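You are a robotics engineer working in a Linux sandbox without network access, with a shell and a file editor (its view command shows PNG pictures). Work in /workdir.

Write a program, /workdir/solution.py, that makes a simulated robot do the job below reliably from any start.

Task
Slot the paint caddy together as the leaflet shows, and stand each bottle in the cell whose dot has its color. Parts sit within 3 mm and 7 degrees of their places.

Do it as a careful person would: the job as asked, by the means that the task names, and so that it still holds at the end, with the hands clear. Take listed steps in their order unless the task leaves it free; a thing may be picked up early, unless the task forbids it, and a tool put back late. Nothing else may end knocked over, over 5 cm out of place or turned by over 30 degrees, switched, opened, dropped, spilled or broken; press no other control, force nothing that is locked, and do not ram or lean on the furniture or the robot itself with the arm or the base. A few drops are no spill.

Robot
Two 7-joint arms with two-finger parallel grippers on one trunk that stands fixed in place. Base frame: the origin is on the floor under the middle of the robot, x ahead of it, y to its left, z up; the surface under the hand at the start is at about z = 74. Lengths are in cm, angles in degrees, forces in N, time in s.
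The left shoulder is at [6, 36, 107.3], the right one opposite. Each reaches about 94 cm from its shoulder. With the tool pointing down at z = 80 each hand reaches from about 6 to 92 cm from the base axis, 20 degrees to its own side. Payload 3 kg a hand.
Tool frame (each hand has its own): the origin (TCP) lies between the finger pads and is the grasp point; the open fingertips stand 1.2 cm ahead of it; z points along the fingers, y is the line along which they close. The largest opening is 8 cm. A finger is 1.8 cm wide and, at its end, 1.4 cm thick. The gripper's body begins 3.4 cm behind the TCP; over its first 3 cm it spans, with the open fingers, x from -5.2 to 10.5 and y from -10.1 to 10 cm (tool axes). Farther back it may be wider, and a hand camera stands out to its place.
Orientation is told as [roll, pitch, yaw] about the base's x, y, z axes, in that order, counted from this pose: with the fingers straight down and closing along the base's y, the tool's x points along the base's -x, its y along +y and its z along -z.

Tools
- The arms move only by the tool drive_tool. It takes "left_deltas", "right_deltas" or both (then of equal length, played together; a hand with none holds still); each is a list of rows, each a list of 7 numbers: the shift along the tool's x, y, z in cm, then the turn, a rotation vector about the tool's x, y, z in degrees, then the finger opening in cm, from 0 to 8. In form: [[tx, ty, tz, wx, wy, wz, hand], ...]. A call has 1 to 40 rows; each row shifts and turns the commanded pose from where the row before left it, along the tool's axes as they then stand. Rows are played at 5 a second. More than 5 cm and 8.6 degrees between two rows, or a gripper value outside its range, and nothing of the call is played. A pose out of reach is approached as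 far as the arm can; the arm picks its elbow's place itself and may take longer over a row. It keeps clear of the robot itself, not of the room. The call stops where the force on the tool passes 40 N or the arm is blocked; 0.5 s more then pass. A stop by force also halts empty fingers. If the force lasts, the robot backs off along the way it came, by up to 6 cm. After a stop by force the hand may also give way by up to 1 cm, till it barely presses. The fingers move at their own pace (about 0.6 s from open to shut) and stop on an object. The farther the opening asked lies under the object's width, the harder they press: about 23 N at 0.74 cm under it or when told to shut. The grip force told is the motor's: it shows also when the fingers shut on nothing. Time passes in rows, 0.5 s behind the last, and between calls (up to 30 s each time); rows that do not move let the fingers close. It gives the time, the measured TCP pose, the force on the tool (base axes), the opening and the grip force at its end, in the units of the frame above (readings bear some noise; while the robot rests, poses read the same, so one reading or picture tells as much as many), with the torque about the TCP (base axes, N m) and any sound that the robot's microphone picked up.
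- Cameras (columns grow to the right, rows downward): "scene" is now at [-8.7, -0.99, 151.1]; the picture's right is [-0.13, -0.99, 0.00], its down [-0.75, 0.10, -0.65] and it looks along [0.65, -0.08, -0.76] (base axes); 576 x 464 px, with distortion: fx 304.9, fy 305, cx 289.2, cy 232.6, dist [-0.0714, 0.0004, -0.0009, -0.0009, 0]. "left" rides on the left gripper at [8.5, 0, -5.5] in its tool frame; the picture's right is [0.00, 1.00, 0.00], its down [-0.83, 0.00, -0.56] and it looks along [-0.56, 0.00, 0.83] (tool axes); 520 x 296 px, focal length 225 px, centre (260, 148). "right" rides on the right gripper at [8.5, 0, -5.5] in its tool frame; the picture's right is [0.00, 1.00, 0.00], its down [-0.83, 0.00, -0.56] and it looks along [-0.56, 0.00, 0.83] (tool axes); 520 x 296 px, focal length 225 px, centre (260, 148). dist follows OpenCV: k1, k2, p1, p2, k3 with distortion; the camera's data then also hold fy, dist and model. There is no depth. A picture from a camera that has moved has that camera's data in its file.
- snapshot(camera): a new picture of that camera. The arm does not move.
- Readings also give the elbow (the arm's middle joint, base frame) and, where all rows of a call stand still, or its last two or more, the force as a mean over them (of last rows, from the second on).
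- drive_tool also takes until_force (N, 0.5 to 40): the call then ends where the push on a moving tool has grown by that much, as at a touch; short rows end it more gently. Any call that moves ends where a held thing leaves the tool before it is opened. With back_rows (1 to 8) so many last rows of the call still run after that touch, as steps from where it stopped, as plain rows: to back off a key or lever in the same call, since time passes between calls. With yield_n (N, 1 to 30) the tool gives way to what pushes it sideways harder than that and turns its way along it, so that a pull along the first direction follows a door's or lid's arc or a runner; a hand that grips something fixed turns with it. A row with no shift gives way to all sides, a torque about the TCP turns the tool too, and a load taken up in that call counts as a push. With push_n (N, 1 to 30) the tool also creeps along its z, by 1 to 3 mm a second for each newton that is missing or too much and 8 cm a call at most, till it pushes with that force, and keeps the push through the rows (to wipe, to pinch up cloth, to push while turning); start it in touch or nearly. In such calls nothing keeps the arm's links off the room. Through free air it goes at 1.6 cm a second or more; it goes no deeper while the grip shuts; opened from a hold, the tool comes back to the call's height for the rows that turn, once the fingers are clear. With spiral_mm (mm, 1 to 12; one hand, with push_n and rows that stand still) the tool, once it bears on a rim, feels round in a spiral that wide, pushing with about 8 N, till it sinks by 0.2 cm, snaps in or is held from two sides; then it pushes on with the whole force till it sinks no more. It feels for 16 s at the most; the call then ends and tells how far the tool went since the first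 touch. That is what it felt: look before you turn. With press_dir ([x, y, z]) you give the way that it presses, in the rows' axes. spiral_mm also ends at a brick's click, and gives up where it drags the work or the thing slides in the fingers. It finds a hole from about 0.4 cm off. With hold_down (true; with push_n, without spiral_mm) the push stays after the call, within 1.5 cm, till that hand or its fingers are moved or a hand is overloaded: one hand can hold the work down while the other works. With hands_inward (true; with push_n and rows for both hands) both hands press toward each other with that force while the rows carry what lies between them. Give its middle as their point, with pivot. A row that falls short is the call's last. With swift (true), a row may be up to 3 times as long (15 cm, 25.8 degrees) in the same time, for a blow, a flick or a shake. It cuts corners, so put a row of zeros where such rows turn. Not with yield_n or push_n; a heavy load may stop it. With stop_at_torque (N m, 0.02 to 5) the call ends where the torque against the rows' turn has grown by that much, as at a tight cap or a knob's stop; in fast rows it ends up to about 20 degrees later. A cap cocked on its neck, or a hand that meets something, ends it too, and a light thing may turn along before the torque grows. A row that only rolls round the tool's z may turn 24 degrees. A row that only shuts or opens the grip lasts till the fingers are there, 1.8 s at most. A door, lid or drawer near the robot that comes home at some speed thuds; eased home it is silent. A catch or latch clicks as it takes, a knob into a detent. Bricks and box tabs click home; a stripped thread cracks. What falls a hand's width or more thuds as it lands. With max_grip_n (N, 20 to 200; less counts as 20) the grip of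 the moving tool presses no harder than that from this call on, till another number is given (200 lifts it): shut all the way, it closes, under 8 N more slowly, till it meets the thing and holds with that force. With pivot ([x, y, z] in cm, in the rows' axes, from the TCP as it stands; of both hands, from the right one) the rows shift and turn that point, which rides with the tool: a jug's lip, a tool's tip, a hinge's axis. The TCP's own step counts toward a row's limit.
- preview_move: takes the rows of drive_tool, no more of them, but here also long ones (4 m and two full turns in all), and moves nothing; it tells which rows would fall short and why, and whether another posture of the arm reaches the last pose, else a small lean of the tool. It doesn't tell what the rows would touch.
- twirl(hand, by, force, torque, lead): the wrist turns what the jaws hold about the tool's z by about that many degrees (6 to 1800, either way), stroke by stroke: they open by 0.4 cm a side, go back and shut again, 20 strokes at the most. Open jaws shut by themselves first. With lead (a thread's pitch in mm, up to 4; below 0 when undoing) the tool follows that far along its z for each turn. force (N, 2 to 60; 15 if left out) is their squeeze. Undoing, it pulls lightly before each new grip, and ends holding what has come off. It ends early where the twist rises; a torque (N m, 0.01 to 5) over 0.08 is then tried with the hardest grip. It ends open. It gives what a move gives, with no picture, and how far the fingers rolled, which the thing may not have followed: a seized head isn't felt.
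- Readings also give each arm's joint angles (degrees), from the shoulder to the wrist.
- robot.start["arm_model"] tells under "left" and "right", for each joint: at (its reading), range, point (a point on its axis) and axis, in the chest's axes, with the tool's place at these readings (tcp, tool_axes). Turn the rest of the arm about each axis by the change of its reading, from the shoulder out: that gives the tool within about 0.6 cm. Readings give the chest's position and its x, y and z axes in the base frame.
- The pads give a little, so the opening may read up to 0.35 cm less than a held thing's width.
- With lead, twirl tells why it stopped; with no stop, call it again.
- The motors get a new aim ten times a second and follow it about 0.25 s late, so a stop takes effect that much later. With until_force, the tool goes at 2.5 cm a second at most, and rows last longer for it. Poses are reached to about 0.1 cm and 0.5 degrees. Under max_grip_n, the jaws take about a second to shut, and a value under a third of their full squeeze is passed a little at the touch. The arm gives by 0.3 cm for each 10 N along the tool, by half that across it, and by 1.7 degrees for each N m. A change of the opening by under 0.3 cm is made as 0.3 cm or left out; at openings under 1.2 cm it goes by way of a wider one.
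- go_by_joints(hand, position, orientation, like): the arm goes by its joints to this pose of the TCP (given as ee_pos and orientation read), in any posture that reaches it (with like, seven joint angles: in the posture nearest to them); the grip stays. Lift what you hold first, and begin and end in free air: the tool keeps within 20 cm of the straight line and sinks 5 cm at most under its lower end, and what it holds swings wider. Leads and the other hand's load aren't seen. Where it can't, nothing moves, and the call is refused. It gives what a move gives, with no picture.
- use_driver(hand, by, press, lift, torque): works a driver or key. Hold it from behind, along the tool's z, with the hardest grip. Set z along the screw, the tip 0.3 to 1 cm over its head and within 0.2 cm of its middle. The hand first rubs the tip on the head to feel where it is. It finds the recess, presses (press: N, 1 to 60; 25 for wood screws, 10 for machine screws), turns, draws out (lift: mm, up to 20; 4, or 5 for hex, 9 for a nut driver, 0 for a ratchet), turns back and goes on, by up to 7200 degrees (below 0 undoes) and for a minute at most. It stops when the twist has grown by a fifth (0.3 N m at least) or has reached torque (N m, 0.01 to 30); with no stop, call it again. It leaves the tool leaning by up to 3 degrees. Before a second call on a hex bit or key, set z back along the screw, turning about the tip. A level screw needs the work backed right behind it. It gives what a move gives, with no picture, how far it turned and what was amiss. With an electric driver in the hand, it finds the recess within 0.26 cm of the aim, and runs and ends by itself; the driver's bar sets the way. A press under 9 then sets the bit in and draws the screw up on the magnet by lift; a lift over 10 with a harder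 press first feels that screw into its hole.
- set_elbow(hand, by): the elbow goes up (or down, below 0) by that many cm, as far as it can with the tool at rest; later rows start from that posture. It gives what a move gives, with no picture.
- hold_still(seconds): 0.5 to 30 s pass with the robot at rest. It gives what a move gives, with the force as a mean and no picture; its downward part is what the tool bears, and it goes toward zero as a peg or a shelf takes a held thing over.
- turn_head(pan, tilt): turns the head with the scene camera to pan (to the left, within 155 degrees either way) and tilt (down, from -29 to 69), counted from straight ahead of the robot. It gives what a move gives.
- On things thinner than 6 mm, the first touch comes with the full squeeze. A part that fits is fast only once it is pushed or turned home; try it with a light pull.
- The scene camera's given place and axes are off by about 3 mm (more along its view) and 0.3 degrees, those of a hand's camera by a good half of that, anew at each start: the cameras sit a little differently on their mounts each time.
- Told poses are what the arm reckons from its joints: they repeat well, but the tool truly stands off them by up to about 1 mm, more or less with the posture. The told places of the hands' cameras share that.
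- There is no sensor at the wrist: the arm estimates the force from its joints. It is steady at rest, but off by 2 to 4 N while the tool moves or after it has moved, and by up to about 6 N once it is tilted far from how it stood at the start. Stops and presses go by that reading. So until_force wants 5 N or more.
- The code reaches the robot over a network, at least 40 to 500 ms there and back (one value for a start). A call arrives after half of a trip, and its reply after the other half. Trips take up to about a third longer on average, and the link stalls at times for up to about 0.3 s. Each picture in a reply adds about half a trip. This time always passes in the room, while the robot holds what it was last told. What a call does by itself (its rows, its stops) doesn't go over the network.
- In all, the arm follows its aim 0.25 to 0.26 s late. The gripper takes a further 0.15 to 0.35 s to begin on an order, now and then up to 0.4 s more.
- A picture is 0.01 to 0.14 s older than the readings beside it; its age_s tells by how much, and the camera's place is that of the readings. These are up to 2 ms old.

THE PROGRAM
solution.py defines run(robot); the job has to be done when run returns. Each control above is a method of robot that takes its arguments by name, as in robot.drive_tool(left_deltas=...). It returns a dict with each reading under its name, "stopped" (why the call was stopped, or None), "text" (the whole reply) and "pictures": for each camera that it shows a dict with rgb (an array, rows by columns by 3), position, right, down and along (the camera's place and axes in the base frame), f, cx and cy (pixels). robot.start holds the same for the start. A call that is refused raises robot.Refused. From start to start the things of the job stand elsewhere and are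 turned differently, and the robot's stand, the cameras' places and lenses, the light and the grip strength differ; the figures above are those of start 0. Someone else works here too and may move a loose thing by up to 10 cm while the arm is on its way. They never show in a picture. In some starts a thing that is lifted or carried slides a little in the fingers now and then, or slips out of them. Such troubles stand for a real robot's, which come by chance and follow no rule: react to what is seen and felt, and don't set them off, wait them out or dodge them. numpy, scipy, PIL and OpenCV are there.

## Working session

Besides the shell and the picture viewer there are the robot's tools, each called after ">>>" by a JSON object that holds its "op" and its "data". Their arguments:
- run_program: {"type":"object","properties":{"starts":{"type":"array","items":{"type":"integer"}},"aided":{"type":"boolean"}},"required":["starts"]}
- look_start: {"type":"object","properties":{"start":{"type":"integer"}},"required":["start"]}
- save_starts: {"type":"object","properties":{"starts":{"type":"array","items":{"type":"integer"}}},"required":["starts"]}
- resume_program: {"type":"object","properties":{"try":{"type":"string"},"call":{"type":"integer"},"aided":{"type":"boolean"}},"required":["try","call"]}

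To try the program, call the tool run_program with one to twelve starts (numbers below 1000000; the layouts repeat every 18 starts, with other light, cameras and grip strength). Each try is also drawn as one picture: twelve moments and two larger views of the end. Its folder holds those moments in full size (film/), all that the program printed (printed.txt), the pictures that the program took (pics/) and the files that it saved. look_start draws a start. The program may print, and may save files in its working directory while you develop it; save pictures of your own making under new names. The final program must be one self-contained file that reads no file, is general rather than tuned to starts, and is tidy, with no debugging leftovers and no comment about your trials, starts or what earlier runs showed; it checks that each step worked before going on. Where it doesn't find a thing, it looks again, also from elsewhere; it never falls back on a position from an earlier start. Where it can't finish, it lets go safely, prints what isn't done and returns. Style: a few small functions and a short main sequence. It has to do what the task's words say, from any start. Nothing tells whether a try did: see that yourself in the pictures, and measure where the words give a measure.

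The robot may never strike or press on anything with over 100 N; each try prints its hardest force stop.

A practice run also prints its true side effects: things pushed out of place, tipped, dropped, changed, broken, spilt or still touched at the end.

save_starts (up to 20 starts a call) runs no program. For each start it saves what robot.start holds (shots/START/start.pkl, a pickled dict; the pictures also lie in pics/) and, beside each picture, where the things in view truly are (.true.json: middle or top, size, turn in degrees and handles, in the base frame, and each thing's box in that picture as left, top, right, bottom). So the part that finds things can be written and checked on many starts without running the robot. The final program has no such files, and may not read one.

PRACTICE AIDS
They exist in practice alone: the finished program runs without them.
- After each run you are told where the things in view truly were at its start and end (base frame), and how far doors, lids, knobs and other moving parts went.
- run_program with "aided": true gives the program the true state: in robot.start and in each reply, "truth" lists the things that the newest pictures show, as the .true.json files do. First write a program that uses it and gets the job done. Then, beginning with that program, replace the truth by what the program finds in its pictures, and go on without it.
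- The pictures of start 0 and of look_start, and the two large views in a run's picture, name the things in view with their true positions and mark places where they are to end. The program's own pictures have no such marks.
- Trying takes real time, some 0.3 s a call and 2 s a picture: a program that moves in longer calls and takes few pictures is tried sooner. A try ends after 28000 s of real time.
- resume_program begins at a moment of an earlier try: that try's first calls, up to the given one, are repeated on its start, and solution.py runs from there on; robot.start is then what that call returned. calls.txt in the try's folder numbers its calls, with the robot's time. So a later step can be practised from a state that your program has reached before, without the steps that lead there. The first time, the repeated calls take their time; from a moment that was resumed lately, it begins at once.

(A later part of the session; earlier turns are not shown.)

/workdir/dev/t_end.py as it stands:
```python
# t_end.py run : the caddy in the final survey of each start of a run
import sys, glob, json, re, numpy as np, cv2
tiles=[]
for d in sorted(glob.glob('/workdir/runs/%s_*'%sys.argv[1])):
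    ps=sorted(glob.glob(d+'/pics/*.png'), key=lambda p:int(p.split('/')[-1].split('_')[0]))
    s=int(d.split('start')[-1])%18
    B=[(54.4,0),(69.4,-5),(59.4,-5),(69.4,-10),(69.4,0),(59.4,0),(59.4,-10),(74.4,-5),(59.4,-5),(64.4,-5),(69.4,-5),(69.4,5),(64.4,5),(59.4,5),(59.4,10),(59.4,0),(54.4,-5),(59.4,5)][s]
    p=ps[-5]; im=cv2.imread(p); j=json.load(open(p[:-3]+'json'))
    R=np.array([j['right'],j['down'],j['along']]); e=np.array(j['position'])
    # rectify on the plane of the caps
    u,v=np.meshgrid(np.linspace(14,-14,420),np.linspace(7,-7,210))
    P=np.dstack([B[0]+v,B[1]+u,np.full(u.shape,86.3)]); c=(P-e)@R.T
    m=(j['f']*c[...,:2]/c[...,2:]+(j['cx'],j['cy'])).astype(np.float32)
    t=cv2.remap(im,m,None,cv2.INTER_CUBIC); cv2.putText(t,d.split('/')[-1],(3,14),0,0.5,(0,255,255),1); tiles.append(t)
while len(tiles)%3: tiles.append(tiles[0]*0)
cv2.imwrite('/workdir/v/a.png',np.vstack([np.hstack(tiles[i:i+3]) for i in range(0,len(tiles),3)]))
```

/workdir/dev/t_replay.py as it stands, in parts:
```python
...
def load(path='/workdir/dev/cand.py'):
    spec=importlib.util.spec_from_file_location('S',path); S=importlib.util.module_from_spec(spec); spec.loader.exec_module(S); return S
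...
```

>>> {"op": "run_program", "data": {"starts": [195,196,197,198,199,200,201,202,203,204,205,206]}}

```text
start 195: the program ran to its end; ended at 951 s after 474 calls; force stops 0; side effects: none; picture: runs/033_start195/film.png
truly, at the start (base frame, cm): short caddy divider middle [51.7, 18.5, 77.7], turned 0.0 degrees; short caddy divider middle [66.7, 18.5, 77.7], turned 0.0 degrees; short caddy divider middle [51.7, 23.0, 77.7], turned 0.0 degrees; short caddy divider middle [66.7, 23.0, 77.7], turned 0.0 degrees; short caddy divider middle [51.7, 27.5, 77.7], turned 0.0 degrees; short caddy divider middle [66.7, 27.5, 77.7], turned 0.0 degrees; long caddy side middle [59.9, 32.0, 77.3], turned 0.0 degrees; long caddy side middle [59.9, 36.5, 77.3], turned 0.0 degrees; caddy handle panel middle [72.4, -3.0, 82.2], turned -90.0 degrees; sealed red acrylic bottle middle [48.0, 5.1, 79.9], turned -162.0 degrees; sealed orange acrylic bottle middle [49.4, -19.0, 79.9], turned -86.0 degrees; sealed yellow acrylic bottle middle [64.0, -43.8, 79.0], turned 167.0 degrees; sealed green acrylic bottle middle [49.7, -37.6, 79.9], turned 30.0 degrees; sealed teal acrylic bottle middle [47.6, -25.3, 79.9], turned -64.0 degrees; sealed blue acrylic bottle middle [71.1, -19.5, 79.9], turned 76.0 degrees; sealed purple acrylic bottle middle [82.5, -30.8, 75.7], turned -88.0 degrees
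truly, at the end (base frame, cm): short caddy divider middle [59.4, -6.6, 78.3], turned 180.0 degrees; short caddy divider middle [59.4, -11.0, 78.3], turned 0.0 degrees; short caddy divider middle [59.4, 2.2, 78.3], turned 0.0 degrees; short caddy divider middle [59.4, -2.2, 78.3], turned 0.0 degrees; short caddy divider middle [59.4, 6.6, 78.3], turned 0.0 degrees; short caddy divider middle [59.5, 11.0, 78.3], turned 0.0 degrees; long caddy side middle [63.8, 0.0, 78.7], turned 90.0 degrees; long caddy side middle [55.1, 0.1, 78.7], turned -90.0 degrees; caddy handle panel middle [59.4, 0.0, 83.6], turned -90.0 degrees; sealed red acrylic bottle middle [57.3, 8.9, 81.3], turned -132.0 degrees; sealed orange acrylic bottle middle [57.4, 4.5, 81.3], turned 153.0 degrees; sealed yellow acrylic bottle middle [57.3, 0.1, 81.3], turned 106.0 degrees; sealed green acrylic bottle middle [57.3, -4.3, 81.3], turned 0.0 degrees; sealed teal acrylic bottle middle [57.2, -8.8, 81.3], turned 85.0 degrees; sealed blue acrylic bottle middle [61.7, 8.9, 81.3], turned 16.0 degrees; sealed purple acrylic bottle middle [61.7, 4.4, 81.3], turned 52.0 degrees
The caddy is built, and each bottle stands in the cell of its colour.

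start 196: the program ran to its end; ended at 1262 s after 628 calls; force stops 0; side effects: none; picture: runs/033_start196/film.png
truly, at the start (base frame, cm): short caddy divider middle [46.7, 13.5, 77.7], turned 0.0 degrees; short caddy divider middle [61.7, 13.5, 77.7], turned 0.0 degrees; short caddy divider middle [46.7, 18.0, 77.7], turned 0.0 degrees; short caddy divider middle [61.7, 18.0, 77.7], turned 0.0 degrees; short caddy divider middle [46.7, 22.5, 77.7], turned 0.0 degrees; short caddy divider middle [61.7, 22.5, 77.7], turned 0.0 degrees; long caddy side middle [54.9, 27.0, 77.3], turned 0.0 degrees; long caddy side middle [54.9, 31.5, 77.3], turned 0.0 degrees; caddy handle panel middle [67.4, -8.0, 82.2], turned -90.0 degrees; sealed red acrylic bottle middle [39.4, -31.5, 79.9], turned 99.0 degrees; sealed orange acrylic bottle middle [43.7, -23.1, 79.9], turned -27.0 degrees; sealed yellow acrylic bottle middle [55.5, -40.5, 79.9], turned 180.0 degrees; sealed green acrylic bottle middle [47.1, -42.3, 79.9], turned 40.0 degrees; sealed teal acrylic bottle middle [64.9, -35.7, 79.9], turned 1.0 degrees; sealed blue acrylic bottle middle [65.4, -27.0, 79.9], turned -67.0 degrees; sealed purple acrylic bottle middle [40.0, -7.4, 79.9], turned -43.0 degrees
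truly, at the end (base frame, cm): short caddy divider middle [54.3, -11.6, 78.3], turned 180.0 degrees; short caddy divider middle [54.3, -16.0, 78.3], turned 0.0 degrees; short caddy divider middle [54.4, -2.8, 78.3], turned 180.0 degrees; short caddy divider middle [54.4, -7.2, 78.3], turned 0.0 degrees; short caddy divider middle [54.4, 6.0, 78.3], turned 0.0 degrees; short caddy divider middle [54.4, 1.6, 78.3], turned 0.0 degrees; long caddy side middle [58.8, -5.0, 78.7], turned 90.0 degrees; long caddy side middle [50.0, -5.0, 78.7], turned 90.0 degrees; caddy handle panel middle [54.4, -5.0, 83.6], turned -90.0 degrees; sealed red acrylic bottle middle [52.4, 3.6, 81.3], turned -141.0 degrees; sealed orange acrylic bottle middle [52.2, -0.6, 81.3], turned 62.0 degrees; sealed yellow acrylic bottle middle [52.2, -5.0, 81.3], turned 150.0 degrees; sealed green acrylic bottle middle [52.2, -9.4, 81.3], turned 9.0 degrees; sealed teal acrylic bottle middle [52.1, -13.8, 81.3], turned -29.0 degrees; sealed blue acrylic bottle middle [56.7, 3.8, 81.3], turned -67.0 degrees; sealed purple acrylic bottle middle [56.8, -0.6, 81.3], turned -133.0 degrees
Setback: the side does not go into its place
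The caddy is built, and each bottle stands in the cell of its colour.

start 197: the program ran to its end; ended at 977 s after 498 calls; force stops 0; side effects: none; picture: runs/033_start197/film.png
truly, at the start (base frame, cm): short caddy divider middle [51.7, 23.5, 77.7], turned 0.0 degrees; short caddy divider middle [66.7, 23.5, 77.7], turned 0.0 degrees; short caddy divider middle [51.7, 28.0, 77.7], turned 0.0 degrees; short caddy divider middle [66.7, 28.0, 77.7], turned 0.0 degrees; short caddy divider middle [51.7, 32.5, 77.7], turned 0.0 degrees; short caddy divider middle [66.7, 32.5, 77.7], turned 0.0 degrees; long caddy side middle [59.9, 37.0, 77.3], turned 0.0 degrees; long caddy side middle [59.9, 41.5, 77.3], turned 0.0 degrees; caddy handle panel middle [72.4, 2.0, 82.2], turned -90.0 degrees; sealed red acrylic bottle middle [44.4, -7.0, 79.9], turned 3.0 degrees; sealed orange acrylic bottle middle [47.6, -15.1, 79.9], turned 130.0 degrees; sealed yellow acrylic bottle middle [59.4, -33.8, 79.9], turned -153.0 degrees; sealed green acrylic bottle middle [70.6, -28.7, 79.9], turned -55.0 degrees; sealed teal acrylic bottle middle [69.5, -22.9, 79.9], turned -109.0 degrees; sealed blue acrylic bottle middle [45.5, 3.3, 79.9], turned 51.0 degrees; sealed purple acrylic bottle middle [63.4, -21.2, 79.9], turned -51.0 degrees
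truly, at the end (base frame, cm): short caddy divider middle [59.5, -1.6, 78.3], turned 180.0 degrees; short caddy divider middle [59.4, -6.0, 78.3], turned 0.0 degrees; short caddy divider middle [59.5, 7.2, 78.3], turned 0.0 degrees; short caddy divider middle [59.5, 2.8, 78.3], turned 180.0 degrees; short caddy divider middle [59.5, 11.6, 78.3], turned 0.0 degrees; short caddy divider middle [59.5, 16.0, 78.3], turned 0.0 degrees; long caddy side middle [63.8, 5.0, 78.7], turned 90.0 degrees; long caddy side middle [55.0, 5.0, 78.7], turned -90.0 degrees; caddy handle panel middle [59.5, 5.0, 83.6], turned -90.0 degrees; sealed red acrylic bottle middle [57.2, 13.8, 81.3], turned 63.0 degrees; sealed orange acrylic bottle middle [57.3, 9.4, 81.3], turned 70.0 degrees; sealed yellow acrylic bottle middle [57.2, 5.1, 81.3], turned 147.0 degrees; sealed green acrylic bottle middle [57.3, 0.7, 81.3], turned -121.0 degrees; sealed teal acrylic bottle middle [57.3, -3.8, 81.3], turned 41.0 degrees; sealed blue acrylic bottle middle [61.7, 13.8, 81.3], turned 172.0 degrees; sealed purple acrylic bottle middle [61.7, 9.4, 81.3], turned -171.0 degrees
Setback: the divider slipped out of the fingers
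The caddy is built, and each bottle stands in the cell of its colour.

start 198: the program ran to its end; ended at 1019 s after 478 calls; force stops 0; side effects: none; picture: runs/033_start198/film.png
truly, at the start (base frame, cm): short caddy divider middle [46.7, 18.5, 77.7], turned 0.0 degrees; short caddy divider middle [61.7, 18.5, 77.7], turned 0.0 degrees; short caddy divider middle [46.7, 23.0, 77.7], turned 0.0 degrees; short caddy divider middle [61.7, 23.0, 77.7], turned 0.0 degrees; short caddy divider middle [46.7, 27.5, 77.7], turned 0.0 degrees; short caddy divider middle [61.7, 27.5, 77.7], turned 0.0 degrees; long caddy side middle [54.9, 32.0, 77.3], turned 0.0 degrees; long caddy side middle [54.9, 36.5, 77.3], turned 0.0 degrees; caddy handle panel middle [67.4, -3.0, 82.2], turned -90.0 degrees; sealed red acrylic bottle middle [42.7, -32.4, 79.9], turned 81.0 degrees; sealed orange acrylic bottle middle [44.4, -19.0, 79.9], turned -86.0 degrees; sealed green acrylic bottle middle [62.1, -45.3, 79.0], turned -7.0 degrees; sealed teal acrylic bottle middle [38.3, -39.6, 79.9], turned 95.0 degrees; sealed blue acrylic bottle middle [77.8, -32.7, 75.7], turned -91.0 degrees; sealed purple acrylic bottle middle [64.3, -32.0, 79.9], turned 13.0 degrees; sealed pink acrylic bottle middle [42.3, -4.6, 79.9], turned 179.0 degrees
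truly, at the end (base frame, cm): short caddy divider middle [54.4, -6.5, 78.3], turned -180.0 degrees; short caddy divider middle [54.4, -10.9, 78.3], turned 0.0 degrees; short caddy divider middle [54.4, 2.3, 78.3], turned 0.0 degrees; short caddy divider middle [54.4, -2.1, 78.3], turned -180.0 degrees; short caddy divider middle [54.4, 11.1, 78.3], turned 0.0 degrees; short caddy divider middle [54.4, 6.7, 78.3], turned 0.0 degrees; long caddy side middle [58.8, 0.1, 78.7], turned 90.0 degrees; long caddy side middle [50.0, 0.1, 78.7], turned -90.0 degrees; caddy handle panel middle [54.4, 0.1, 83.6], turned -90.0 degrees; sealed red acrylic bottle middle [52.0, 8.9, 81.3], turned 171.0 degrees; sealed orange acrylic bottle middle [52.1, 4.5, 81.3], turned 3.0 degrees; sealed yellow acrylic bottle middle [52.1, 0.2, 81.3], turned 148.0 degrees; sealed green acrylic bottle middle [52.3, -4.3, 81.3], turned -38.0 degrees; sealed teal acrylic bottle middle [52.2, -8.7, 81.3], turned -85.0 degrees; sealed blue acrylic bottle middle [56.5, 8.9, 81.3], turned 87.0 degrees; sealed purple acrylic bottle middle [56.7, 4.6, 81.3], turned -48.0 degrees
The caddy is built, and each bottle stands in the cell of its colour.

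start 199: the program ran to its end; ended at 1078 s after 492 calls; force stops 0; side effects: none; picture: runs/033_start199/film.png
truly, at the start (base frame, cm): short caddy divider middle [61.7, 13.5, 77.7], turned 0.0 degrees; short caddy divider middle [76.7, 13.5, 77.7], turned 0.0 degrees; short caddy divider middle [61.7, 18.0, 77.7], turned 0.0 degrees; short caddy divider middle [76.7, 18.0, 77.7], turned 0.0 degrees; short caddy divider middle [61.7, 22.5, 77.7], turned 0.0 degrees; short caddy divider middle [76.7, 22.5, 77.7], turned 0.0 degrees; long caddy side middle [69.9, 27.0, 77.3], turned 0.0 degrees; long caddy side middle [69.9, 31.5, 77.3], turned 0.0 degrees; caddy handle panel middle [82.4, -8.0, 82.2], turned -90.0 degrees; sealed red acrylic bottle middle [63.1, -36.4, 79.9], turned -140.0 degrees; sealed orange acrylic bottle middle [59.4, -24.0, 79.9], turned -86.0 degrees; sealed yellow acrylic bottle middle [61.6, -51.6, 75.7], turned -179.0 degrees; sealed green acrylic bottle middle [55.6, -38.8, 79.9], turned -178.0 degrees; sealed teal acrylic bottle middle [53.1, -24.5, 79.9], turned 75.0 degrees; sealed blue acrylic bottle middle [83.8, -32.7, 79.9], turned -166.0 degrees; sealed purple acrylic bottle middle [84.1, -26.7, 79.9], turned 97.0 degrees
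truly, at the end (base frame, cm): short caddy divider middle [69.6, -11.7, 78.3], turned -180.0 degrees; short caddy divider middle [69.6, -16.1, 78.3], turned 0.0 degrees; short caddy divider middle [69.5, -2.9, 78.3], turned 0.0 degrees; short caddy divider middle [69.6, -7.3, 78.3], turned 0.0 degrees; short caddy divider middle [69.5, 5.9, 78.3], turned 0.0 degrees; short caddy divider middle [69.5, 1.5, 78.3], turned 0.0 degrees; long caddy side middle [74.0, -5.1, 78.7], turned -90.0 degrees; long caddy side middle [65.1, -5.1, 78.7], turned -90.0 degrees; caddy handle panel middle [69.6, -5.0, 83.6], turned -90.0 degrees; sealed red acrylic bottle middle [67.2, 3.7, 81.3], turned -20.0 degrees; sealed orange acrylic bottle middle [67.3, -0.7, 81.3], turned 63.0 degrees; sealed yellow acrylic bottle middle [67.3, -5.1, 81.3], turned -71.0 degrees; sealed green acrylic bottle middle [67.4, -9.5, 81.3], turned 93.0 degrees; sealed teal acrylic bottle middle [67.3, -13.9, 81.3], turned -165.0 degrees; sealed blue acrylic bottle middle [71.8, 3.9, 81.3], turned -164.0 degrees; sealed purple acrylic bottle middle [71.9, -0.6, 81.3], turned -23.0 degrees
The caddy is built, and each bottle stands in the cell of its colour.

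start 200: the program ran to its end; ended at 1715 s after 855 calls; force stops 0; side effects: none; picture: runs/033_start200/film.png
truly, at the start (base frame, cm): short caddy divider middle [51.7, 13.5, 77.7], turned 0.0 degrees; short caddy divider middle [66.7, 13.5, 77.7], turned 0.0 degrees; short caddy divider middle [51.7, 18.0, 77.7], turned 0.0 degrees; short caddy divider middle [66.7, 18.0, 77.7], turned 0.0 degrees; short caddy divider middle [51.7, 22.5, 77.7], turned 0.0 degrees; short caddy divider middle [66.7, 22.5, 77.7], turned 0.0 degrees; long caddy side middle [59.9, 27.0, 77.3], turned 0.0 degrees; long caddy side middle [59.9, 31.5, 77.3], turned 0.0 degrees; caddy handle panel middle [72.4, -8.0, 82.2], turned -90.0 degrees; sealed red acrylic bottle middle [43.2, -3.7, 79.9], turned 123.0 degrees; sealed orange acrylic bottle middle [53.2, -23.9, 79.9], turned 124.0 degrees; sealed yellow acrylic bottle middle [58.0, -52.4, 79.0], turned 38.0 degrees; sealed green acrylic bottle middle [62.0, -52.6, 75.7], turned 180.0 degrees; sealed teal acrylic bottle middle [81.1, -33.6, 75.7], turned 90.0 degrees; sealed blue acrylic bottle middle [48.5, -10.9, 79.9], turned 11.0 degrees; sealed purple acrylic bottle middle [47.6, -31.2, 79.9], turned 85.0 degrees
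truly, at the end (base frame, cm): short caddy divider middle [59.5, -11.7, 78.3], turned 180.0 degrees; short caddy divider middle [59.4, -16.1, 78.3], turned 180.0 degrees; short caddy divider middle [59.5, -2.9, 78.3], turned 0.0 degrees; short caddy divider middle [59.5, -7.3, 78.3], turned 180.0 degrees; short caddy divider middle [59.5, 5.9, 78.3], turned 0.0 degrees; short caddy divider middle [59.5, 1.5, 78.3], turned 0.0 degrees; long caddy side middle [63.9, -5.2, 78.7], turned 90.0 degrees; long caddy side middle [55.1, -5.1, 78.7], turned -90.0 degrees; caddy handle panel middle [59.5, -5.1, 83.6], turned -90.0 degrees; sealed red acrylic bottle middle [57.3, 3.6, 81.3], turned -177.0 degrees; sealed orange acrylic bottle middle [57.3, -0.7, 81.3], turned 4.0 degrees; sealed yellow acrylic bottle middle [57.3, -5.2, 81.3], turned 8.0 degrees; sealed green acrylic bottle middle [57.3, -9.4, 81.3], turned -33.0 degrees; sealed teal acrylic bottle middle [57.3, -14.0, 81.3], turned -44.0 degrees; sealed blue acrylic bottle middle [61.8, 3.6, 81.3], turned 17.0 degrees; sealed purple acrylic bottle middle [61.8, -0.7, 81.3], turned 28.0 degrees
Setback: the bottle slipped out of the fingers
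Setback: the divider slipped out of the fingers
Setback: the divider slipped out of the fingers
Setback: the bottle slipped out of the fingers
Setback: the bottle slipped out of the fingers
Setback: the bottle is not where it was
The caddy is built, and each bottle stands in the cell of its colour.

start 201: the program ran to its end; ended at 887 s after 440 calls; force stops 0; side effects: none; picture: runs/033_start201/film.png
truly, at the start (base frame, cm): short caddy divider middle [61.7, 8.5, 77.7], turned 0.0 degrees; short caddy divider middle [76.7, 8.5, 77.7], turned 0.0 degrees; short caddy divider middle [61.7, 13.0, 77.7], turned 0.0 degrees; short caddy divider middle [76.7, 13.0, 77.7], turned 0.0 degrees; short caddy divider middle [61.7, 17.5, 77.7], turned 0.0 degrees; short caddy divider middle [76.7, 17.5, 77.7], turned 0.0 degrees; long caddy side middle [69.9, 22.0, 77.3], turned 0.0 degrees; long caddy side middle [69.9, 26.5, 77.3], turned 0.0 degrees; caddy handle panel middle [82.4, -13.0, 82.2], turned -90.0 degrees; sealed red acrylic bottle middle [55.9, -28.8, 79.9], turned -66.0 degrees; sealed orange acrylic bottle middle [58.4, -22.5, 79.9], turned 30.0 degrees; sealed yellow acrylic bottle middle [81.5, -45.6, 79.9], turned -132.0 degrees; sealed green acrylic bottle middle [68.3, -54.0, 79.0], turned -95.0 degrees; sealed teal acrylic bottle middle [80.4, -39.2, 79.9], turned -96.0 degrees; sealed blue acrylic bottle middle [80.9, -30.6, 79.9], turned 52.0 degrees; sealed purple acrylic bottle middle [72.9, -40.3, 79.9], turned 29.0 degrees
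truly, at the end (base frame, cm): short caddy divider middle [69.4, -16.6, 78.3], turned -180.0 degrees; short caddy divider middle [69.4, -21.0, 78.3], turned -180.0 degrees; short caddy divider middle [69.4, -7.8, 78.3], turned 0.0 degrees; short caddy divider middle [69.4, -12.2, 78.3], turned 0.0 degrees; short caddy divider middle [69.4, 1.0, 78.3], turned 0.0 degrees; short caddy divider middle [69.4, -3.4, 78.3], turned 0.0 degrees; long caddy side middle [73.9, -10.0, 78.7], turned 90.0 degrees; long caddy side middle [65.1, -10.0, 78.7], turned -90.0 degrees; caddy handle panel middle [69.4, -10.0, 83.6], turned -90.0 degrees; sealed red acrylic bottle middle [67.2, -1.2, 81.3], turned 25.0 degrees; sealed orange acrylic bottle middle [67.1, -5.6, 81.3], turned 150.0 degrees; sealed yellow acrylic bottle middle [67.3, -10.0, 81.3], turned -162.0 degrees; sealed green acrylic bottle middle [67.4, -14.4, 81.3], turned -124.0 degrees; sealed teal acrylic bottle middle [67.4, -18.9, 81.3], turned -156.0 degrees; sealed blue acrylic bottle middle [71.7, -1.2, 81.3], turned 21.0 degrees; sealed purple acrylic bottle middle [71.6, -5.6, 81.3], turned -1.0 degrees
The caddy is built, and each bottle stands in the cell of its colour.

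start 202: the program ran to its end; ended at 1054 s after 458 calls; force stops 0; side effects: none; picture: runs/033_start202/film.png
truly, at the start (base frame, cm): short caddy divider middle [61.7, 18.5, 77.7], turned 0.0 degrees; short caddy divider middle [76.7, 18.5, 77.7], turned 0.0 degrees; short caddy divider middle [61.7, 23.0, 77.7], turned 0.0 degrees; short caddy divider middle [76.7, 23.0, 77.7], turned 0.0 degrees; short caddy divider middle [61.7, 27.5, 77.7], turned 0.0 degrees; short caddy divider middle [76.7, 27.5, 77.7], turned 0.0 degrees; long caddy side middle [69.9, 32.0, 77.3], turned 0.0 degrees; long caddy side middle [69.9, 36.5, 77.3], turned 0.0 degrees; caddy handle panel middle [82.4, -3.0, 82.2], turned -90.0 degrees; sealed red acrylic bottle middle [54.2, -7.4, 79.9], turned 157.0 degrees; sealed orange acrylic bottle middle [57.7, -13.0, 79.9], turned -165.0 degrees; sealed yellow acrylic bottle middle [65.3, -39.5, 79.9], turned -160.0 degrees; sealed green acrylic bottle middle [75.7, -35.1, 79.9], turned -114.0 degrees; sealed teal acrylic bottle middle [78.3, -27.5, 79.9], turned 80.0 degrees; sealed blue acrylic bottle middle [84.3, -21.5, 79.9], turned 73.0 degrees; sealed purple acrylic bottle middle [92.2, -31.1, 75.7], turned -87.0 degrees
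truly, at the end (base frame, cm): short caddy divider middle [69.4, -6.7, 78.3], turned 0.0 degrees; short caddy divider middle [69.4, -11.1, 78.3], turned 0.0 degrees; short caddy divider middle [69.4, 2.1, 78.3], turned 0.0 degrees; short caddy divider middle [69.4, -2.3, 78.3], turned 0.0 degrees; short caddy divider middle [69.5, 10.9, 78.3], turned 0.0 degrees; short caddy divider middle [69.4, 6.5, 78.3], turned 0.0 degrees; long caddy side middle [73.8, -0.1, 78.7], turned -90.0 degrees; long caddy side middle [65.0, -0.1, 78.7], turned -90.0 degrees; caddy handle panel middle [69.5, -0.1, 83.6], turned -90.0 degrees; sealed red acrylic bottle middle [67.3, 8.8, 81.3], turned -144.0 degrees; sealed orange acrylic bottle middle [67.4, 4.3, 81.3], turned 105.0 degrees; sealed yellow acrylic bottle middle [67.3, -0.1, 81.3], turned 141.0 degrees; sealed green acrylic bottle middle [67.4, -4.4, 81.3], turned -174.0 degrees; sealed teal acrylic bottle middle [67.2, -8.9, 81.3], turned -130.0 degrees; sealed blue acrylic bottle middle [71.6, 8.8, 81.3], turned 73.0 degrees; sealed purple acrylic bottle middle [71.7, 4.4, 81.3], turned -94.0 degrees
The caddy is built, and each bottle stands in the cell of its colour.

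start 203: the program ran to its end; ended at 972 s after 481 calls; force stops 0; side effects: none; picture: runs/033_start203/film.png
truly, at the start (base frame, cm): short caddy divider middle [51.7, 18.5, 77.7], turned 0.0 degrees; short caddy divider middle [66.7, 18.5, 77.7], turned 0.0 degrees; short caddy divider middle [51.7, 23.0, 77.7], turned 0.0 degrees; short caddy divider middle [66.7, 23.0, 77.7], turned 0.0 degrees; short caddy divider middle [51.7, 27.5, 77.7], turned 0.0 degrees; short caddy divider middle [66.7, 27.5, 77.7], turned 0.0 degrees; long caddy side middle [59.9, 32.0, 77.3], turned 0.0 degrees; long caddy side middle [59.9, 36.5, 77.3], turned 0.0 degrees; caddy handle panel middle [72.4, -3.0, 82.2], turned -90.0 degrees; sealed red acrylic bottle middle [45.5, -25.4, 79.9], turned -124.0 degrees; sealed orange acrylic bottle middle [49.4, -19.0, 79.9], turned -86.0 degrees; sealed yellow acrylic bottle middle [59.1, -47.0, 75.7], turned 0.0 degrees; sealed green acrylic bottle middle [46.1, -34.9, 79.9], turned 113.0 degrees; sealed teal acrylic bottle middle [63.7, -27.2, 79.9], turned 139.0 degrees; sealed blue acrylic bottle middle [47.2, -10.2, 79.9], turned -174.0 degrees; sealed purple acrylic bottle middle [70.2, -22.6, 79.9], turned 138.0 degrees
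truly, at the end (base frame, cm): short caddy divider middle [59.5, -6.5, 78.3], turned -180.0 degrees; short caddy divider middle [59.5, -10.9, 78.3], turned 0.0 degrees; short caddy divider middle [59.5, -2.1, 78.3], turned 0.0 degrees; short caddy divider middle [59.5, 2.3, 78.3], turned 0.0 degrees; short caddy divider middle [59.5, 6.7, 78.3], turned 0.0 degrees; short caddy divider middle [59.5, 11.1, 78.3], turned 0.0 degrees; long caddy side middle [63.9, 0.1, 78.7], turned 90.0 degrees; long caddy side middle [55.0, 0.1, 78.7], turned -90.0 degrees; caddy handle panel middle [59.5, 0.1, 83.6], turned -90.0 degrees; sealed red acrylic bottle middle [57.1, 8.8, 81.3], turned -64.0 degrees; sealed orange acrylic bottle middle [57.2, 4.4, 81.3], turned 3.0 degrees; sealed yellow acrylic bottle middle [57.4, 0.0, 81.3], turned 138.0 degrees; sealed green acrylic bottle middle [57.1, -4.4, 81.3], turned -125.0 degrees; sealed teal acrylic bottle middle [57.3, -8.8, 81.3], turned -71.0 degrees; sealed blue acrylic bottle middle [61.7, 8.9, 81.3], turned 125.0 degrees; sealed purple acrylic bottle middle [61.6, 4.5, 81.3], turned 79.0 degrees
The caddy is built, and each bottle stands in the cell of its colour.

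start 204: the program ran to its end; ended at 957 s after 437 calls; force stops 0; side effects: none; picture: runs/033_start204/film.png
truly, at the start (base frame, cm): short caddy divider middle [51.7, 8.5, 77.7], turned 0.0 degrees; short caddy divider middle [66.7, 8.5, 77.7], turned 0.0 degrees; short caddy divider middle [51.7, 13.0, 77.7], turned 0.0 degrees; short caddy divider middle [66.7, 13.0, 77.7], turned 0.0 degrees; short caddy divider middle [51.7, 17.5, 77.7], turned 0.0 degrees; short caddy divider middle [66.7, 17.5, 77.7], turned 0.0 degrees; long caddy side middle [59.9, 22.0, 77.3], turned 0.0 degrees; long caddy side middle [59.9, 26.5, 77.3], turned 0.0 degrees; caddy handle panel middle [72.4, -13.0, 82.2], turned -90.0 degrees; sealed red acrylic bottle middle [47.2, -39.2, 79.9], turned -167.0 degrees; sealed orange acrylic bottle middle [49.4, -29.0, 79.9], turned -86.0 degrees; sealed yellow acrylic bottle middle [49.3, -56.2, 79.0], turned -54.0 degrees; sealed green acrylic bottle middle [77.1, -43.3, 79.0], turned 168.0 degrees; sealed teal acrylic bottle middle [58.2, -42.5, 79.9], turned 75.0 degrees; sealed blue acrylic bottle middle [71.9, -34.0, 79.9], turned -170.0 degrees; sealed purple acrylic bottle middle [63.4, -36.2, 79.9], turned -51.0 degrees
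truly, at the end (base frame, cm): short caddy divider middle [59.3, -21.0, 78.3], turned 0.0 degrees; short caddy divider middle [59.3, -16.6, 78.3], turned 0.0 degrees; short caddy divider middle [59.3, -12.2, 78.3], turned 180.0 degrees; short caddy divider middle [59.4, -7.8, 78.3], turned 0.0 degrees; short caddy divider middle [59.4, -3.4, 78.3], turned 0.0 degrees; short caddy divider middle [59.4, 1.0, 78.3], turned 0.0 degrees; long caddy side middle [63.8, -9.9, 78.7], turned 90.0 degrees; long caddy side middle [55.0, -10.0, 78.7], turned -90.0 degrees; caddy handle panel middle [59.3, -10.0, 83.6], turned -90.0 degrees; sealed red acrylic bottle middle [57.2, -1.2, 81.3], turned -77.0 degrees; sealed orange acrylic bottle middle [57.0, -5.6, 81.3], turned 34.0 degrees; sealed yellow acrylic bottle middle [57.3, -10.0, 81.3], turned -144.0 degrees; sealed green acrylic bottle middle [57.2, -14.3, 81.3], turned 138.0 degrees; sealed teal acrylic bottle middle [57.2, -18.8, 81.3], turned 75.0 degrees; sealed blue acrylic bottle middle [61.7, -1.2, 81.3], turned 160.0 degrees; sealed purple acrylic bottle middle [61.6, -5.5, 81.3], turned -82.0 degrees
The caddy is built, and each bottle stands in the cell of its colour.

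start 205: the program ran to its end; ended at 1225 s after 630 calls; force stops 0; side effects: none; picture: runs/033_start205/film.png
truly, at the start (base frame, cm): short caddy divider middle [66.7, 13.5, 77.7], turned 0.0 degrees; short caddy divider middle [81.7, 13.5, 77.7], turned 0.0 degrees; short caddy divider middle [66.7, 18.0, 77.7], turned 0.0 degrees; short caddy divider middle [81.7, 18.0, 77.7], turned 0.0 degrees; short caddy divider middle [66.7, 22.5, 77.7], turned 0.0 degrees; short caddy divider middle [81.7, 22.5, 77.7], turned 0.0 degrees; long caddy side middle [74.9, 27.0, 77.3], turned 0.0 degrees; long caddy side middle [74.9, 31.5, 77.3], turned 0.0 degrees; caddy handle panel middle [87.4, -8.0, 82.2], turned -90.0 degrees; sealed red acrylic bottle middle [58.5, -1.2, 79.9], turned -16.0 degrees; sealed orange acrylic bottle middle [69.1, -29.3, 79.9], turned 126.0 degrees; sealed yellow acrylic bottle middle [76.1, -52.1, 75.7], turned -177.0 degrees; sealed green acrylic bottle middle [65.8, -43.5, 79.9], turned 86.0 degrees; sealed teal acrylic bottle middle [87.9, -26.5, 79.9], turned -11.0 degrees; sealed blue acrylic bottle middle [63.9, -16.0, 79.9], turned -163.0 degrees; sealed purple acrylic bottle middle [80.8, -22.7, 79.9], turned -58.0 degrees
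truly, at the end (base frame, cm): short caddy divider middle [74.5, -11.6, 78.3], turned 0.0 degrees; short caddy divider middle [74.5, -16.0, 78.3], turned 0.0 degrees; short caddy divider middle [74.5, -7.2, 78.3], turned 180.0 degrees; short caddy divider middle [74.5, -2.8, 78.3], turned 0.0 degrees; short caddy divider middle [74.5, 1.6, 78.3], turned 0.0 degrees; short caddy divider middle [74.5, 6.0, 78.3], turned 0.0 degrees; long caddy side middle [78.9, -5.0, 78.7], turned -90.0 degrees; long caddy side middle [70.1, -5.0, 78.7], turned -90.0 degrees; caddy handle panel middle [74.5, -5.0, 83.6], turned -90.0 degrees; sealed red acrylic bottle middle [72.2, 3.8, 81.3], turned 74.0 degrees; sealed orange acrylic bottle middle [72.5, -0.7, 81.3], turned 95.0 degrees; sealed yellow acrylic bottle middle [72.4, -5.1, 81.3], turned -139.0 degrees; sealed green acrylic bottle middle [72.4, -9.4, 81.3], turned 56.0 degrees; sealed teal acrylic bottle middle [72.3, -13.9, 81.3], turned -10.0 degrees; sealed blue acrylic bottle middle [76.8, 3.8, 81.3], turned 137.0 degrees; sealed purple acrylic bottle middle [76.8, -0.6, 81.3], turned -119.0 degrees
Setback: the fingers did not close on the handle
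Setback: the fingers did not close on the handle
Setback: the fingers did not close on the handle
The caddy is built, and each bottle stands in the cell of its colour.

start 206: the program ran to its end; ended at 1060 s after 501 calls; force stops 0; side effects: none; picture: runs/033_start206/film.png
truly, at the start (base frame, cm): short caddy divider middle [51.7, 13.5, 77.7], turned 0.0 degrees; short caddy divider middle [66.7, 13.5, 77.7], turned 0.0 degrees; short caddy divider middle [51.7, 18.0, 77.7], turned 0.0 degrees; short caddy divider middle [66.7, 18.0, 77.7], turned 0.0 degrees; short caddy divider middle [51.7, 22.5, 77.7], turned 0.0 degrees; short caddy divider middle [66.7, 22.5, 77.7], turned 0.0 degrees; long caddy side middle [59.9, 27.0, 77.3], turned 0.0 degrees; long caddy side middle [59.9, 31.5, 77.3], turned 0.0 degrees; caddy handle panel middle [72.4, -8.0, 82.2], turned -90.0 degrees; sealed red acrylic bottle middle [56.7, -34.2, 79.9], turned -179.0 degrees; sealed orange acrylic bottle middle [48.9, -26.8, 79.9], turned 110.0 degrees; sealed yellow acrylic bottle middle [49.1, -52.8, 75.7], turned 177.0 degrees; sealed green acrylic bottle middle [65.2, -44.7, 79.9], turned -30.0 degrees; sealed teal acrylic bottle middle [73.9, -33.0, 79.9], turned 58.0 degrees; sealed blue acrylic bottle middle [70.4, -27.0, 79.9], turned -67.0 degrees; sealed purple acrylic bottle middle [66.6, -37.8, 79.9], turned 86.0 degrees
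truly, at the end (base frame, cm): short caddy divider middle [59.4, -11.5, 78.3], turned 180.0 degrees; short caddy divider middle [59.3, -15.9, 78.3], turned 0.0 degrees; short caddy divider middle [59.4, -2.7, 78.3], turned 180.0 degrees; short caddy divider middle [59.4, -7.1, 78.3], turned 0.0 degrees; short caddy divider middle [59.4, 6.0, 78.3], turned 0.0 degrees; short caddy divider middle [59.4, 1.7, 78.3], turned 0.0 degrees; long caddy side middle [63.8, -4.9, 78.7], turned 90.0 degrees; long caddy side middle [55.0, -4.9, 78.7], turned -90.0 degrees; caddy handle panel middle [59.4, -4.9, 83.6], turned -90.0 degrees; sealed red acrylic bottle middle [57.3, 3.8, 81.3], turned -89.0 degrees; sealed orange acrylic bottle middle [57.2, -0.5, 81.3], turned -130.0 degrees; sealed yellow acrylic bottle middle [57.3, -5.0, 81.3], turned 49.0 degrees; sealed green acrylic bottle middle [57.3, -9.4, 81.3], turned -60.0 degrees; sealed teal acrylic bottle middle [57.1, -13.8, 81.3], turned -153.0 degrees; sealed blue acrylic bottle middle [61.6, 3.8, 81.3], turned -157.0 degrees; sealed purple acrylic bottle middle [61.8, -0.6, 81.3], turned 26.0 degrees
The caddy is built, and each bottle stands in the cell of its colour.
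```

```bash
cd /workdir && python3 dev/t_end.py 033 && cp v/a.png v/end033.png; python3 - <<'EOF'
import glob,json,cv2,numpy as np
d='/workdir/runs/033_start205'
calls=[l.split() for l in open(d+'/calls.txt')]
snaps=[(int(c[0]),c[1]) for c in calls if c[-1]=='snapshot']
ps=sorted(glob.glob(d+'/pics/*.png'), key=lambda p:int(p.split('/')[-1].split('_')[0]))[3:]
for (n,t),p in zip(snaps,ps):
    if 190<n<400:
        j=json.load(open(p[:-3]+'json')); print(n,t,p.split('/')[-1],np.round(j['position'],1),np.round(j['along'],2))
EOF
```

```text
193 384.3 227_left.png [66.1  6.5 92.1] [ 0.55 -0.   -0.84]
195 387.2 229_left.png [72.2 17.7 89.3] [ 0.72 -0.01 -0.7 ]
199 392.6 233_left.png [72.2 22.5 83.4] [ 0.72 -0.   -0.69]
202 399.7 236_left.png [65.1  6.  87.2] [ 0.72 -0.   -0.69]
204 401.3 239_left.png [65.   6.  85.6] [ 0.72 -0.   -0.69]
210 409.2 245_left.png [64.8 10.7 89.9] [ 0.73  0.01 -0.68]
212 412.4 247_left.png [57.6 22.5 90.5] [ 0.56 -0.   -0.83]
216 417.7 251_left.png [57.5 27.  84.5] [ 0.56 -0.   -0.83]
220 431.9 256_left.png [78.7 12.4 93.3] [ 0.01 -0.56 -0.83]
222 433.4 258_left.png [78.7 12.3 91.5] [ 0.   -0.56 -0.83]
228 443.8 264_left.png [74.3 12.3 91.7] [-0.   -0.56 -0.83]
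231 449.5 268_left.png [66.4 26.8 90.4] [ 0.56 -0.   -0.83]
235 454.8 272_left.png [66.4 31.5 84.5] [ 0.56  0.   -0.83]
239 467.5 276_left.png [70.2  3.4 93.1] [ 0.   -0.56 -0.83]
241 469.1 278_left.png [70.   3.6 91.6] [ 0.   -0.56 -0.83]
247 480.0 285_left.png [65.5  3.5 91.6] [-0.   -0.56 -0.83]
252 492.8 290_right.png [ 79.5 -22.5  95. ] [ 0.09  0.85 -0.51]
263 516.1 302_left.png [ 61.2  -3.1 104. ] [ 0.7  -0.   -0.71]
266 520.8 305_left.png [ 72.4  10.7 105.6] [ 0.15  0.54 -0.83]
269 525.5 308_left.png [ 62.1  22.  105.5] [ 0.56 -0.   -0.83]
272 530.6 312_left.png [ 73.1  35.3 105.5] [ 0.1  -0.55 -0.83]
276 540.5 316_right.png [ 55.1  -5.1 110.7] [ 0.41 -0.   -0.91]
279 545.6 319_right.png [ 74.8 -18.3 105.6] [ 0.    0.56 -0.83]
283 551.9 323_right.png [ 55.3 -27.  111. ] [ 0.41  0.   -0.91]
285 554.6 325_right.png [ 69.1 -29.2 109.5] [ 0.56  0.   -0.83]
287 557.3 328_right.png [ 69.1 -47.  109.5] [ 0.56  0.   -0.83]
289 559.8 330_right.png [ 57.2 -46.9 110.8] [ 0.41 -0.   -0.91]
293 572.1 334_right.png [ 79.9 -22.6  92.8] [ 0.06  0.94 -0.33]
305 595.6 347_left.png [ 61.2  -3.2 103.9] [ 0.7   0.   -0.72]
309 601.6 351_left.png [ 72.4  10.8 105.4] [ 0.15  0.54 -0.83]
312 606.3 354_left.png [ 62.2  22.  105.5] [ 0.56 -0.   -0.83]
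315 611.3 357_left.png [ 73.1  35.3 105.6] [ 0.1  -0.55 -0.83]
320 622.4 363_right.png [ 55.2  -5.2 111. ] [ 0.4   0.   -0.91]
324 628.6 367_right.png [ 74.8 -18.3 105.5] [ 0.    0.56 -0.83]
328 634.8 371_right.png [ 55.2 -27.1 111. ] [ 0.41 -0.   -0.91]
330 637.5 373_right.png [ 69.1 -29.2 109.5] [ 0.56 -0.   -0.83]
332 640.2 375_right.png [ 69.2 -46.9 109.5] [ 0.56  0.   -0.83]
334 642.8 377_right.png [ 57.1 -47.2 110.9] [ 0.41 -0.   -0.91]
337 654.8 380_right.png [ 79.6 -22.5  94.9] [ 0.09  0.85 -0.52]
349 678.1 393_left.png [ 61.1  -3.  103.9] [ 0.7   0.   -0.72]
353 683.9 397_left.png [ 72.4  10.7 105.5] [ 0.15  0.54 -0.83]
356 688.6 400_left.png [ 62.1  21.9 105.5] [ 0.56  0.   -0.83]
359 693.5 404_left.png [ 73.2  35.2 105.6] [ 0.1  -0.55 -0.83]
363 703.4 408_right.png [ 55.1  -5.1 110.8] [ 0.41 -0.   -0.91]
367 709.7 412_right.png [ 74.9 -18.2 105.4] [-0.01  0.56 -0.83]
371 715.7 416_right.png [ 55.  -27.1 110.7] [ 0.41 -0.   -0.91]
373 718.4 418_right.png [ 69.2 -29.1 109.6] [ 0.56  0.   -0.83]
375 721.1 420_right.png [ 69.1 -46.9 109.4] [ 0.56  0.   -0.83]
377 723.6 422_right.png [ 57.2 -47.2 110.9] [ 0.41  0.   -0.91]
381 736.2 427_right.png [ 80.1 -22.6  92.8] [ 0.06  0.94 -0.33]
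386 742.8 432_right.png [ 87.2 -22.6  88.2] [ 0.06  0.94 -0.34]
389 749.7 435_right.png [ 74.6 -19.7  96.7] [ 0.    0.94 -0.34]
391 751.3 437_right.png [ 74.5 -19.6  95.1] [ 0.    0.94 -0.34]
397 762.1 443_right.png [ 66.6 -19.6  95.6] [ 0.01  0.94 -0.33]
399 765.9 445_right.png [58.5 -8.4 97.4] [-0.    0.38 -0.92]
```

View /workdir/v/end033.png

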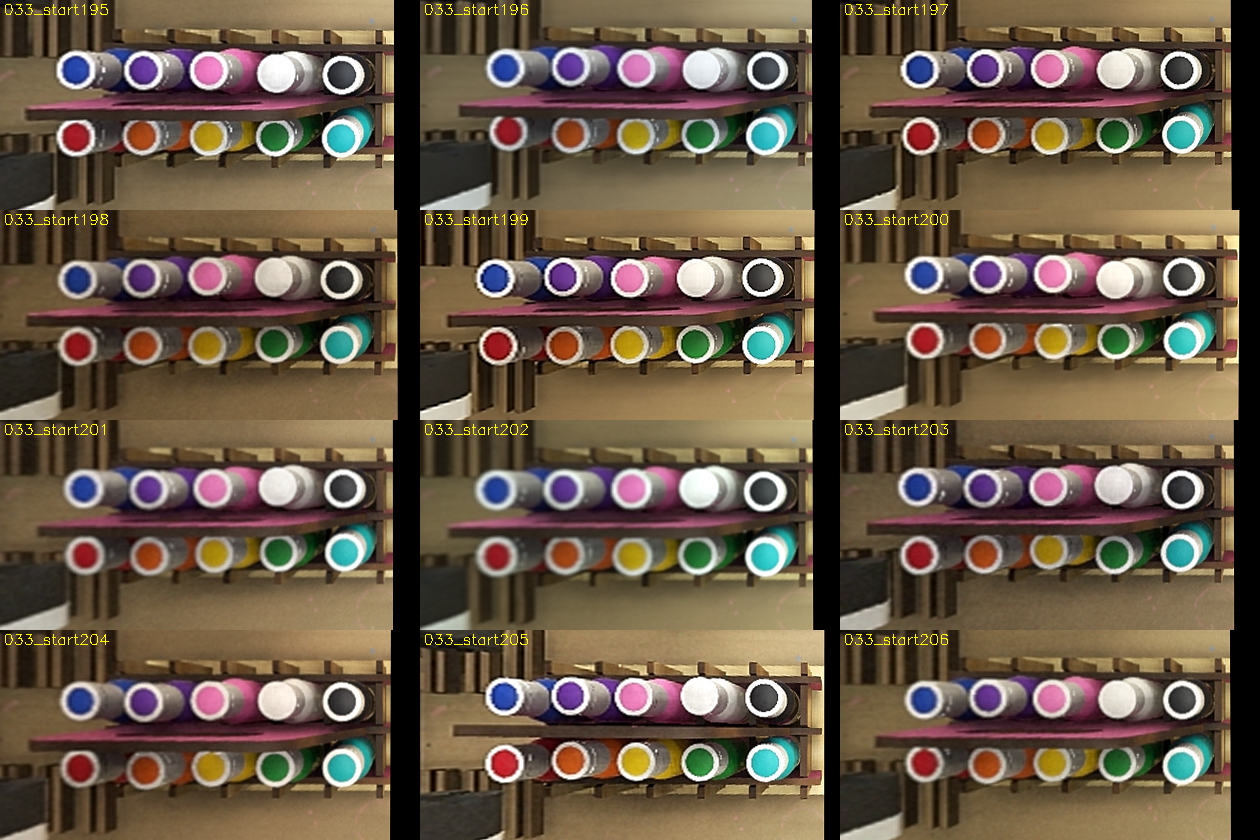

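```bash
cd /workdir && sed -n '250,260p;291,300p;379,387p' runs/033_start205/calls.txt | tr '\n' '|'; python3 - <<'EOF'
import cv2,numpy as np
d='/workdir/runs/033_start205/pics/'
t=[]
for n in ('290','334','427','432'):
    im=cv2.resize(cv2.imread(d+n+'_right.png'),None,fx=1.25,fy=1.25,interpolation=cv2.INTER_CUBIC); cv2.putText(im,n,(3,16),0,0.6,(0,255,255),2); t.append(im)
cv2.imwrite('/workdir/v/a.png',np.vstack([np.hstack(t[:2]),np.hstack(t[2:])]))
EOF
ls runs/033_start205/pics | grep -E '^(29[0-9]|33[4-9]|34[0-2])_.*png' | tr '\n' ' '
cat > solution.py <<'EOF'
def run(robot):
    print(robot.start['text'][:900])
EOF
```

```text
250 489.7 s drive_tool|251 492.7 s drive_tool|252 492.8 s snapshot|253 494.9 s drive_tool|254 497.1 s drive_tool|255 498.3 s drive_tool|256 499.2 s drive_tool|257 500.9 s drive_tool|258 502.0 s drive_tool|259 503.6 s drive_tool|260 506.8 s drive_tool|291 570.0 s drive_tool|292 572.0 s drive_tool|293 572.1 s snapshot|294 574.2 s drive_tool|295 576.4 s drive_tool|296 577.7 s drive_tool|297 578.5 s drive_tool|298 580.1 s drive_tool|299 581.6 s drive_tool|300 583.2 s drive_tool|379 734.1 s drive_tool|380 736.0 s drive_tool|381 736.2 s snapshot|382 737.4 s set_elbow|383 739.3 s drive_tool|384 741.5 s drive_tool|385 742.7 s drive_tool|386 742.8 s snapshot|387 744.6 s drive_tool|290_right.png 334_right.png 
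```

View /workdir/v/a.png

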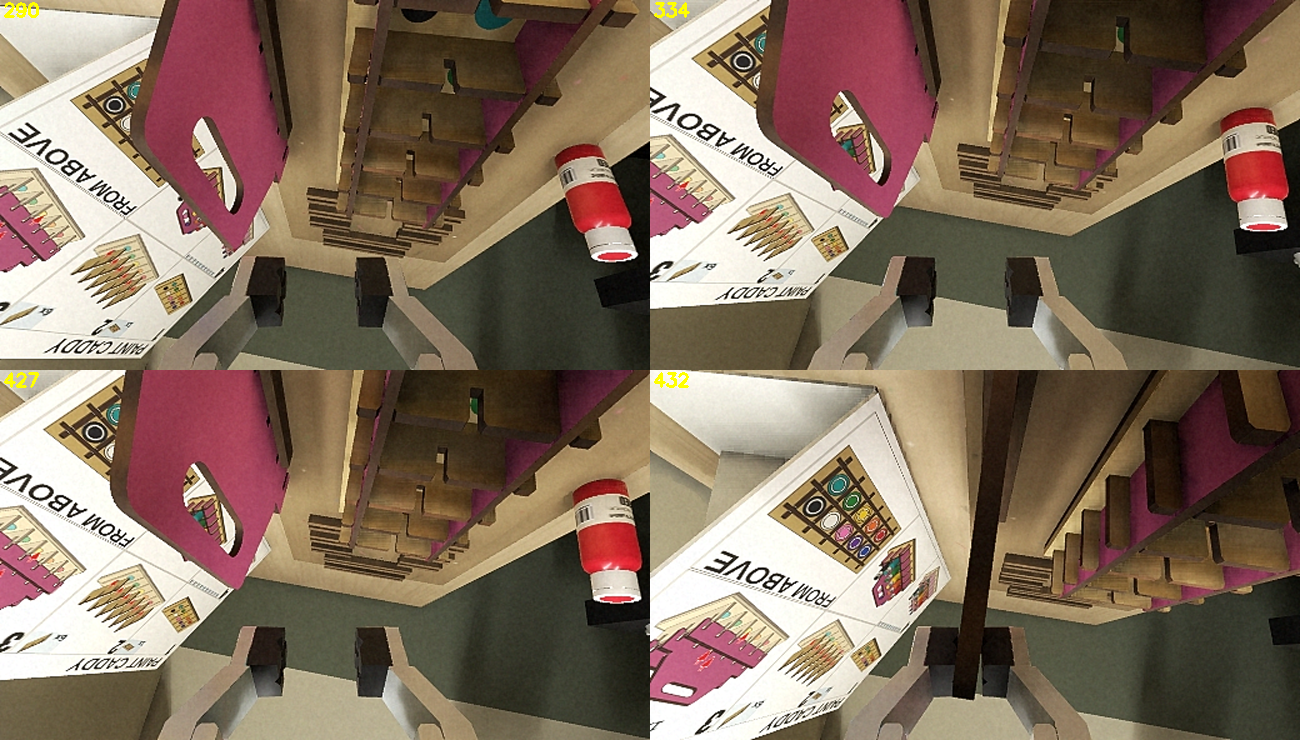

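>>> {"op": "resume_program", "data": {"try": "runs/033_start205", "call": 255}}

```text
start 205: the program ran to its end; ended at 498 s after 0 calls; force stops 0; side effects: caddy handle is still touched; picture: runs/034_start205/film.png
truly, at the start (base frame, cm): short caddy divider middle [66.7, 13.5, 77.7], turned 0.0 degrees; short caddy divider middle [81.7, 13.5, 77.7], turned 0.0 degrees; short caddy divider middle [66.7, 18.0, 77.7], turned 0.0 degrees; short caddy divider middle [81.7, 18.0, 77.7], turned 0.0 degrees; short caddy divider middle [66.7, 22.5, 77.7], turned 0.0 degrees; short caddy divider middle [81.7, 22.5, 77.7], turned 0.0 degrees; long caddy side middle [74.9, 27.0, 77.3], turned 0.0 degrees; long caddy side middle [74.9, 31.5, 77.3], turned 0.0 degrees; caddy handle panel middle [87.4, -8.0, 82.2], turned -90.0 degrees; sealed red acrylic bottle middle [58.5, -1.2, 79.9], turned -16.0 degrees; sealed orange acrylic bottle middle [69.1, -29.3, 79.9], turned 126.0 degrees; sealed yellow acrylic bottle middle [76.1, -52.1, 75.7], turned -177.0 degrees; sealed green acrylic bottle middle [65.8, -43.5, 79.9], turned 86.0 degrees; sealed teal acrylic bottle middle [87.9, -26.5, 79.9], turned -11.0 degrees; sealed blue acrylic bottle middle [63.9, -16.0, 79.9], turned -163.0 degrees; sealed purple acrylic bottle middle [80.8, -22.7, 79.9], turned -58.0 degrees
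truly, at the end (base frame, cm): short caddy divider middle [74.5, -11.6, 78.3], turned 0.0 degrees; short caddy divider middle [74.5, -16.0, 78.3], turned 0.0 degrees; short caddy divider middle [74.5, -7.2, 78.3], turned -180.0 degrees; short caddy divider middle [74.5, -2.8, 78.3], turned 0.0 degrees; short caddy divider middle [74.5, 1.6, 78.3], turned 0.0 degrees; short caddy divider middle [74.5, 6.0, 78.3], turned 0.0 degrees; long caddy side middle [78.9, -5.0, 78.7], turned -90.0 degrees; long caddy side middle [70.1, -5.1, 78.7], turned -90.0 degrees; caddy handle panel middle [87.3, -8.0, 82.2], turned -90.0 degrees; sealed red acrylic bottle middle [58.5, -1.2, 79.9], turned -16.0 degrees; sealed orange acrylic bottle middle [69.1, -29.3, 79.9], turned 126.0 degrees; sealed yellow acrylic bottle middle [76.1, -52.1, 75.7], turned -177.0 degrees; sealed green acrylic bottle middle [65.8, -43.5, 79.9], turned 86.0 degrees; sealed teal acrylic bottle middle [87.9, -26.5, 79.9], turned -11.0 degrees; sealed blue acrylic bottle middle [82.5, -37.0, 79.9], turned 137.0 degrees; sealed purple acrylic bottle middle [80.8, -22.7, 79.9], turned -58.0 degrees
time: 498.3
left_ee_pos: [41.02, 40.03, 107.92]
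left_orientation: [-0.1, -0.3, -0.3]
left_force: [-0.2, 0.4, 0.9]
left_mean force: [-0.13, 0.37, 0.94]
left_ft_torque: [0.11, -0.18, -0.05]
left_width: 1.36
left_gripper_force: 0.1
left_joint angles: [4.0, -36.4, -9.7, 151.4, -6.3, 64.4, -1.5]
left_elbow: [-6.11, 38.21, 137.6]
right_ee_pos: [87.29, -12.57, 88.75]
right_orientation: [-10.6, -23.6, 94.1]
right_force: [-1.3, 1.1, 1.1]
right_mean force: [-0.49, 1.38, 1.71]
right_ft_torque: [-0.1, 0.49, -0.14]
right_width: 0.87
right_gripper_force: 21.4
right_joint angles: [8.1, 66.8, 9.6, 45.3, 15.7, 55.3, -88.5]
right_elbow: [37.72, -30.1, 112.3]
right joints allow a turn about the tool's z of: [210.0, -130.0]
chest position: [0.01, 0.01, 107.29]
chest axes: [[1.0, 0.0, 0.0001], [0.0, 1.0, 0.0], [-0.0001, 0.0, 1.0]]
```

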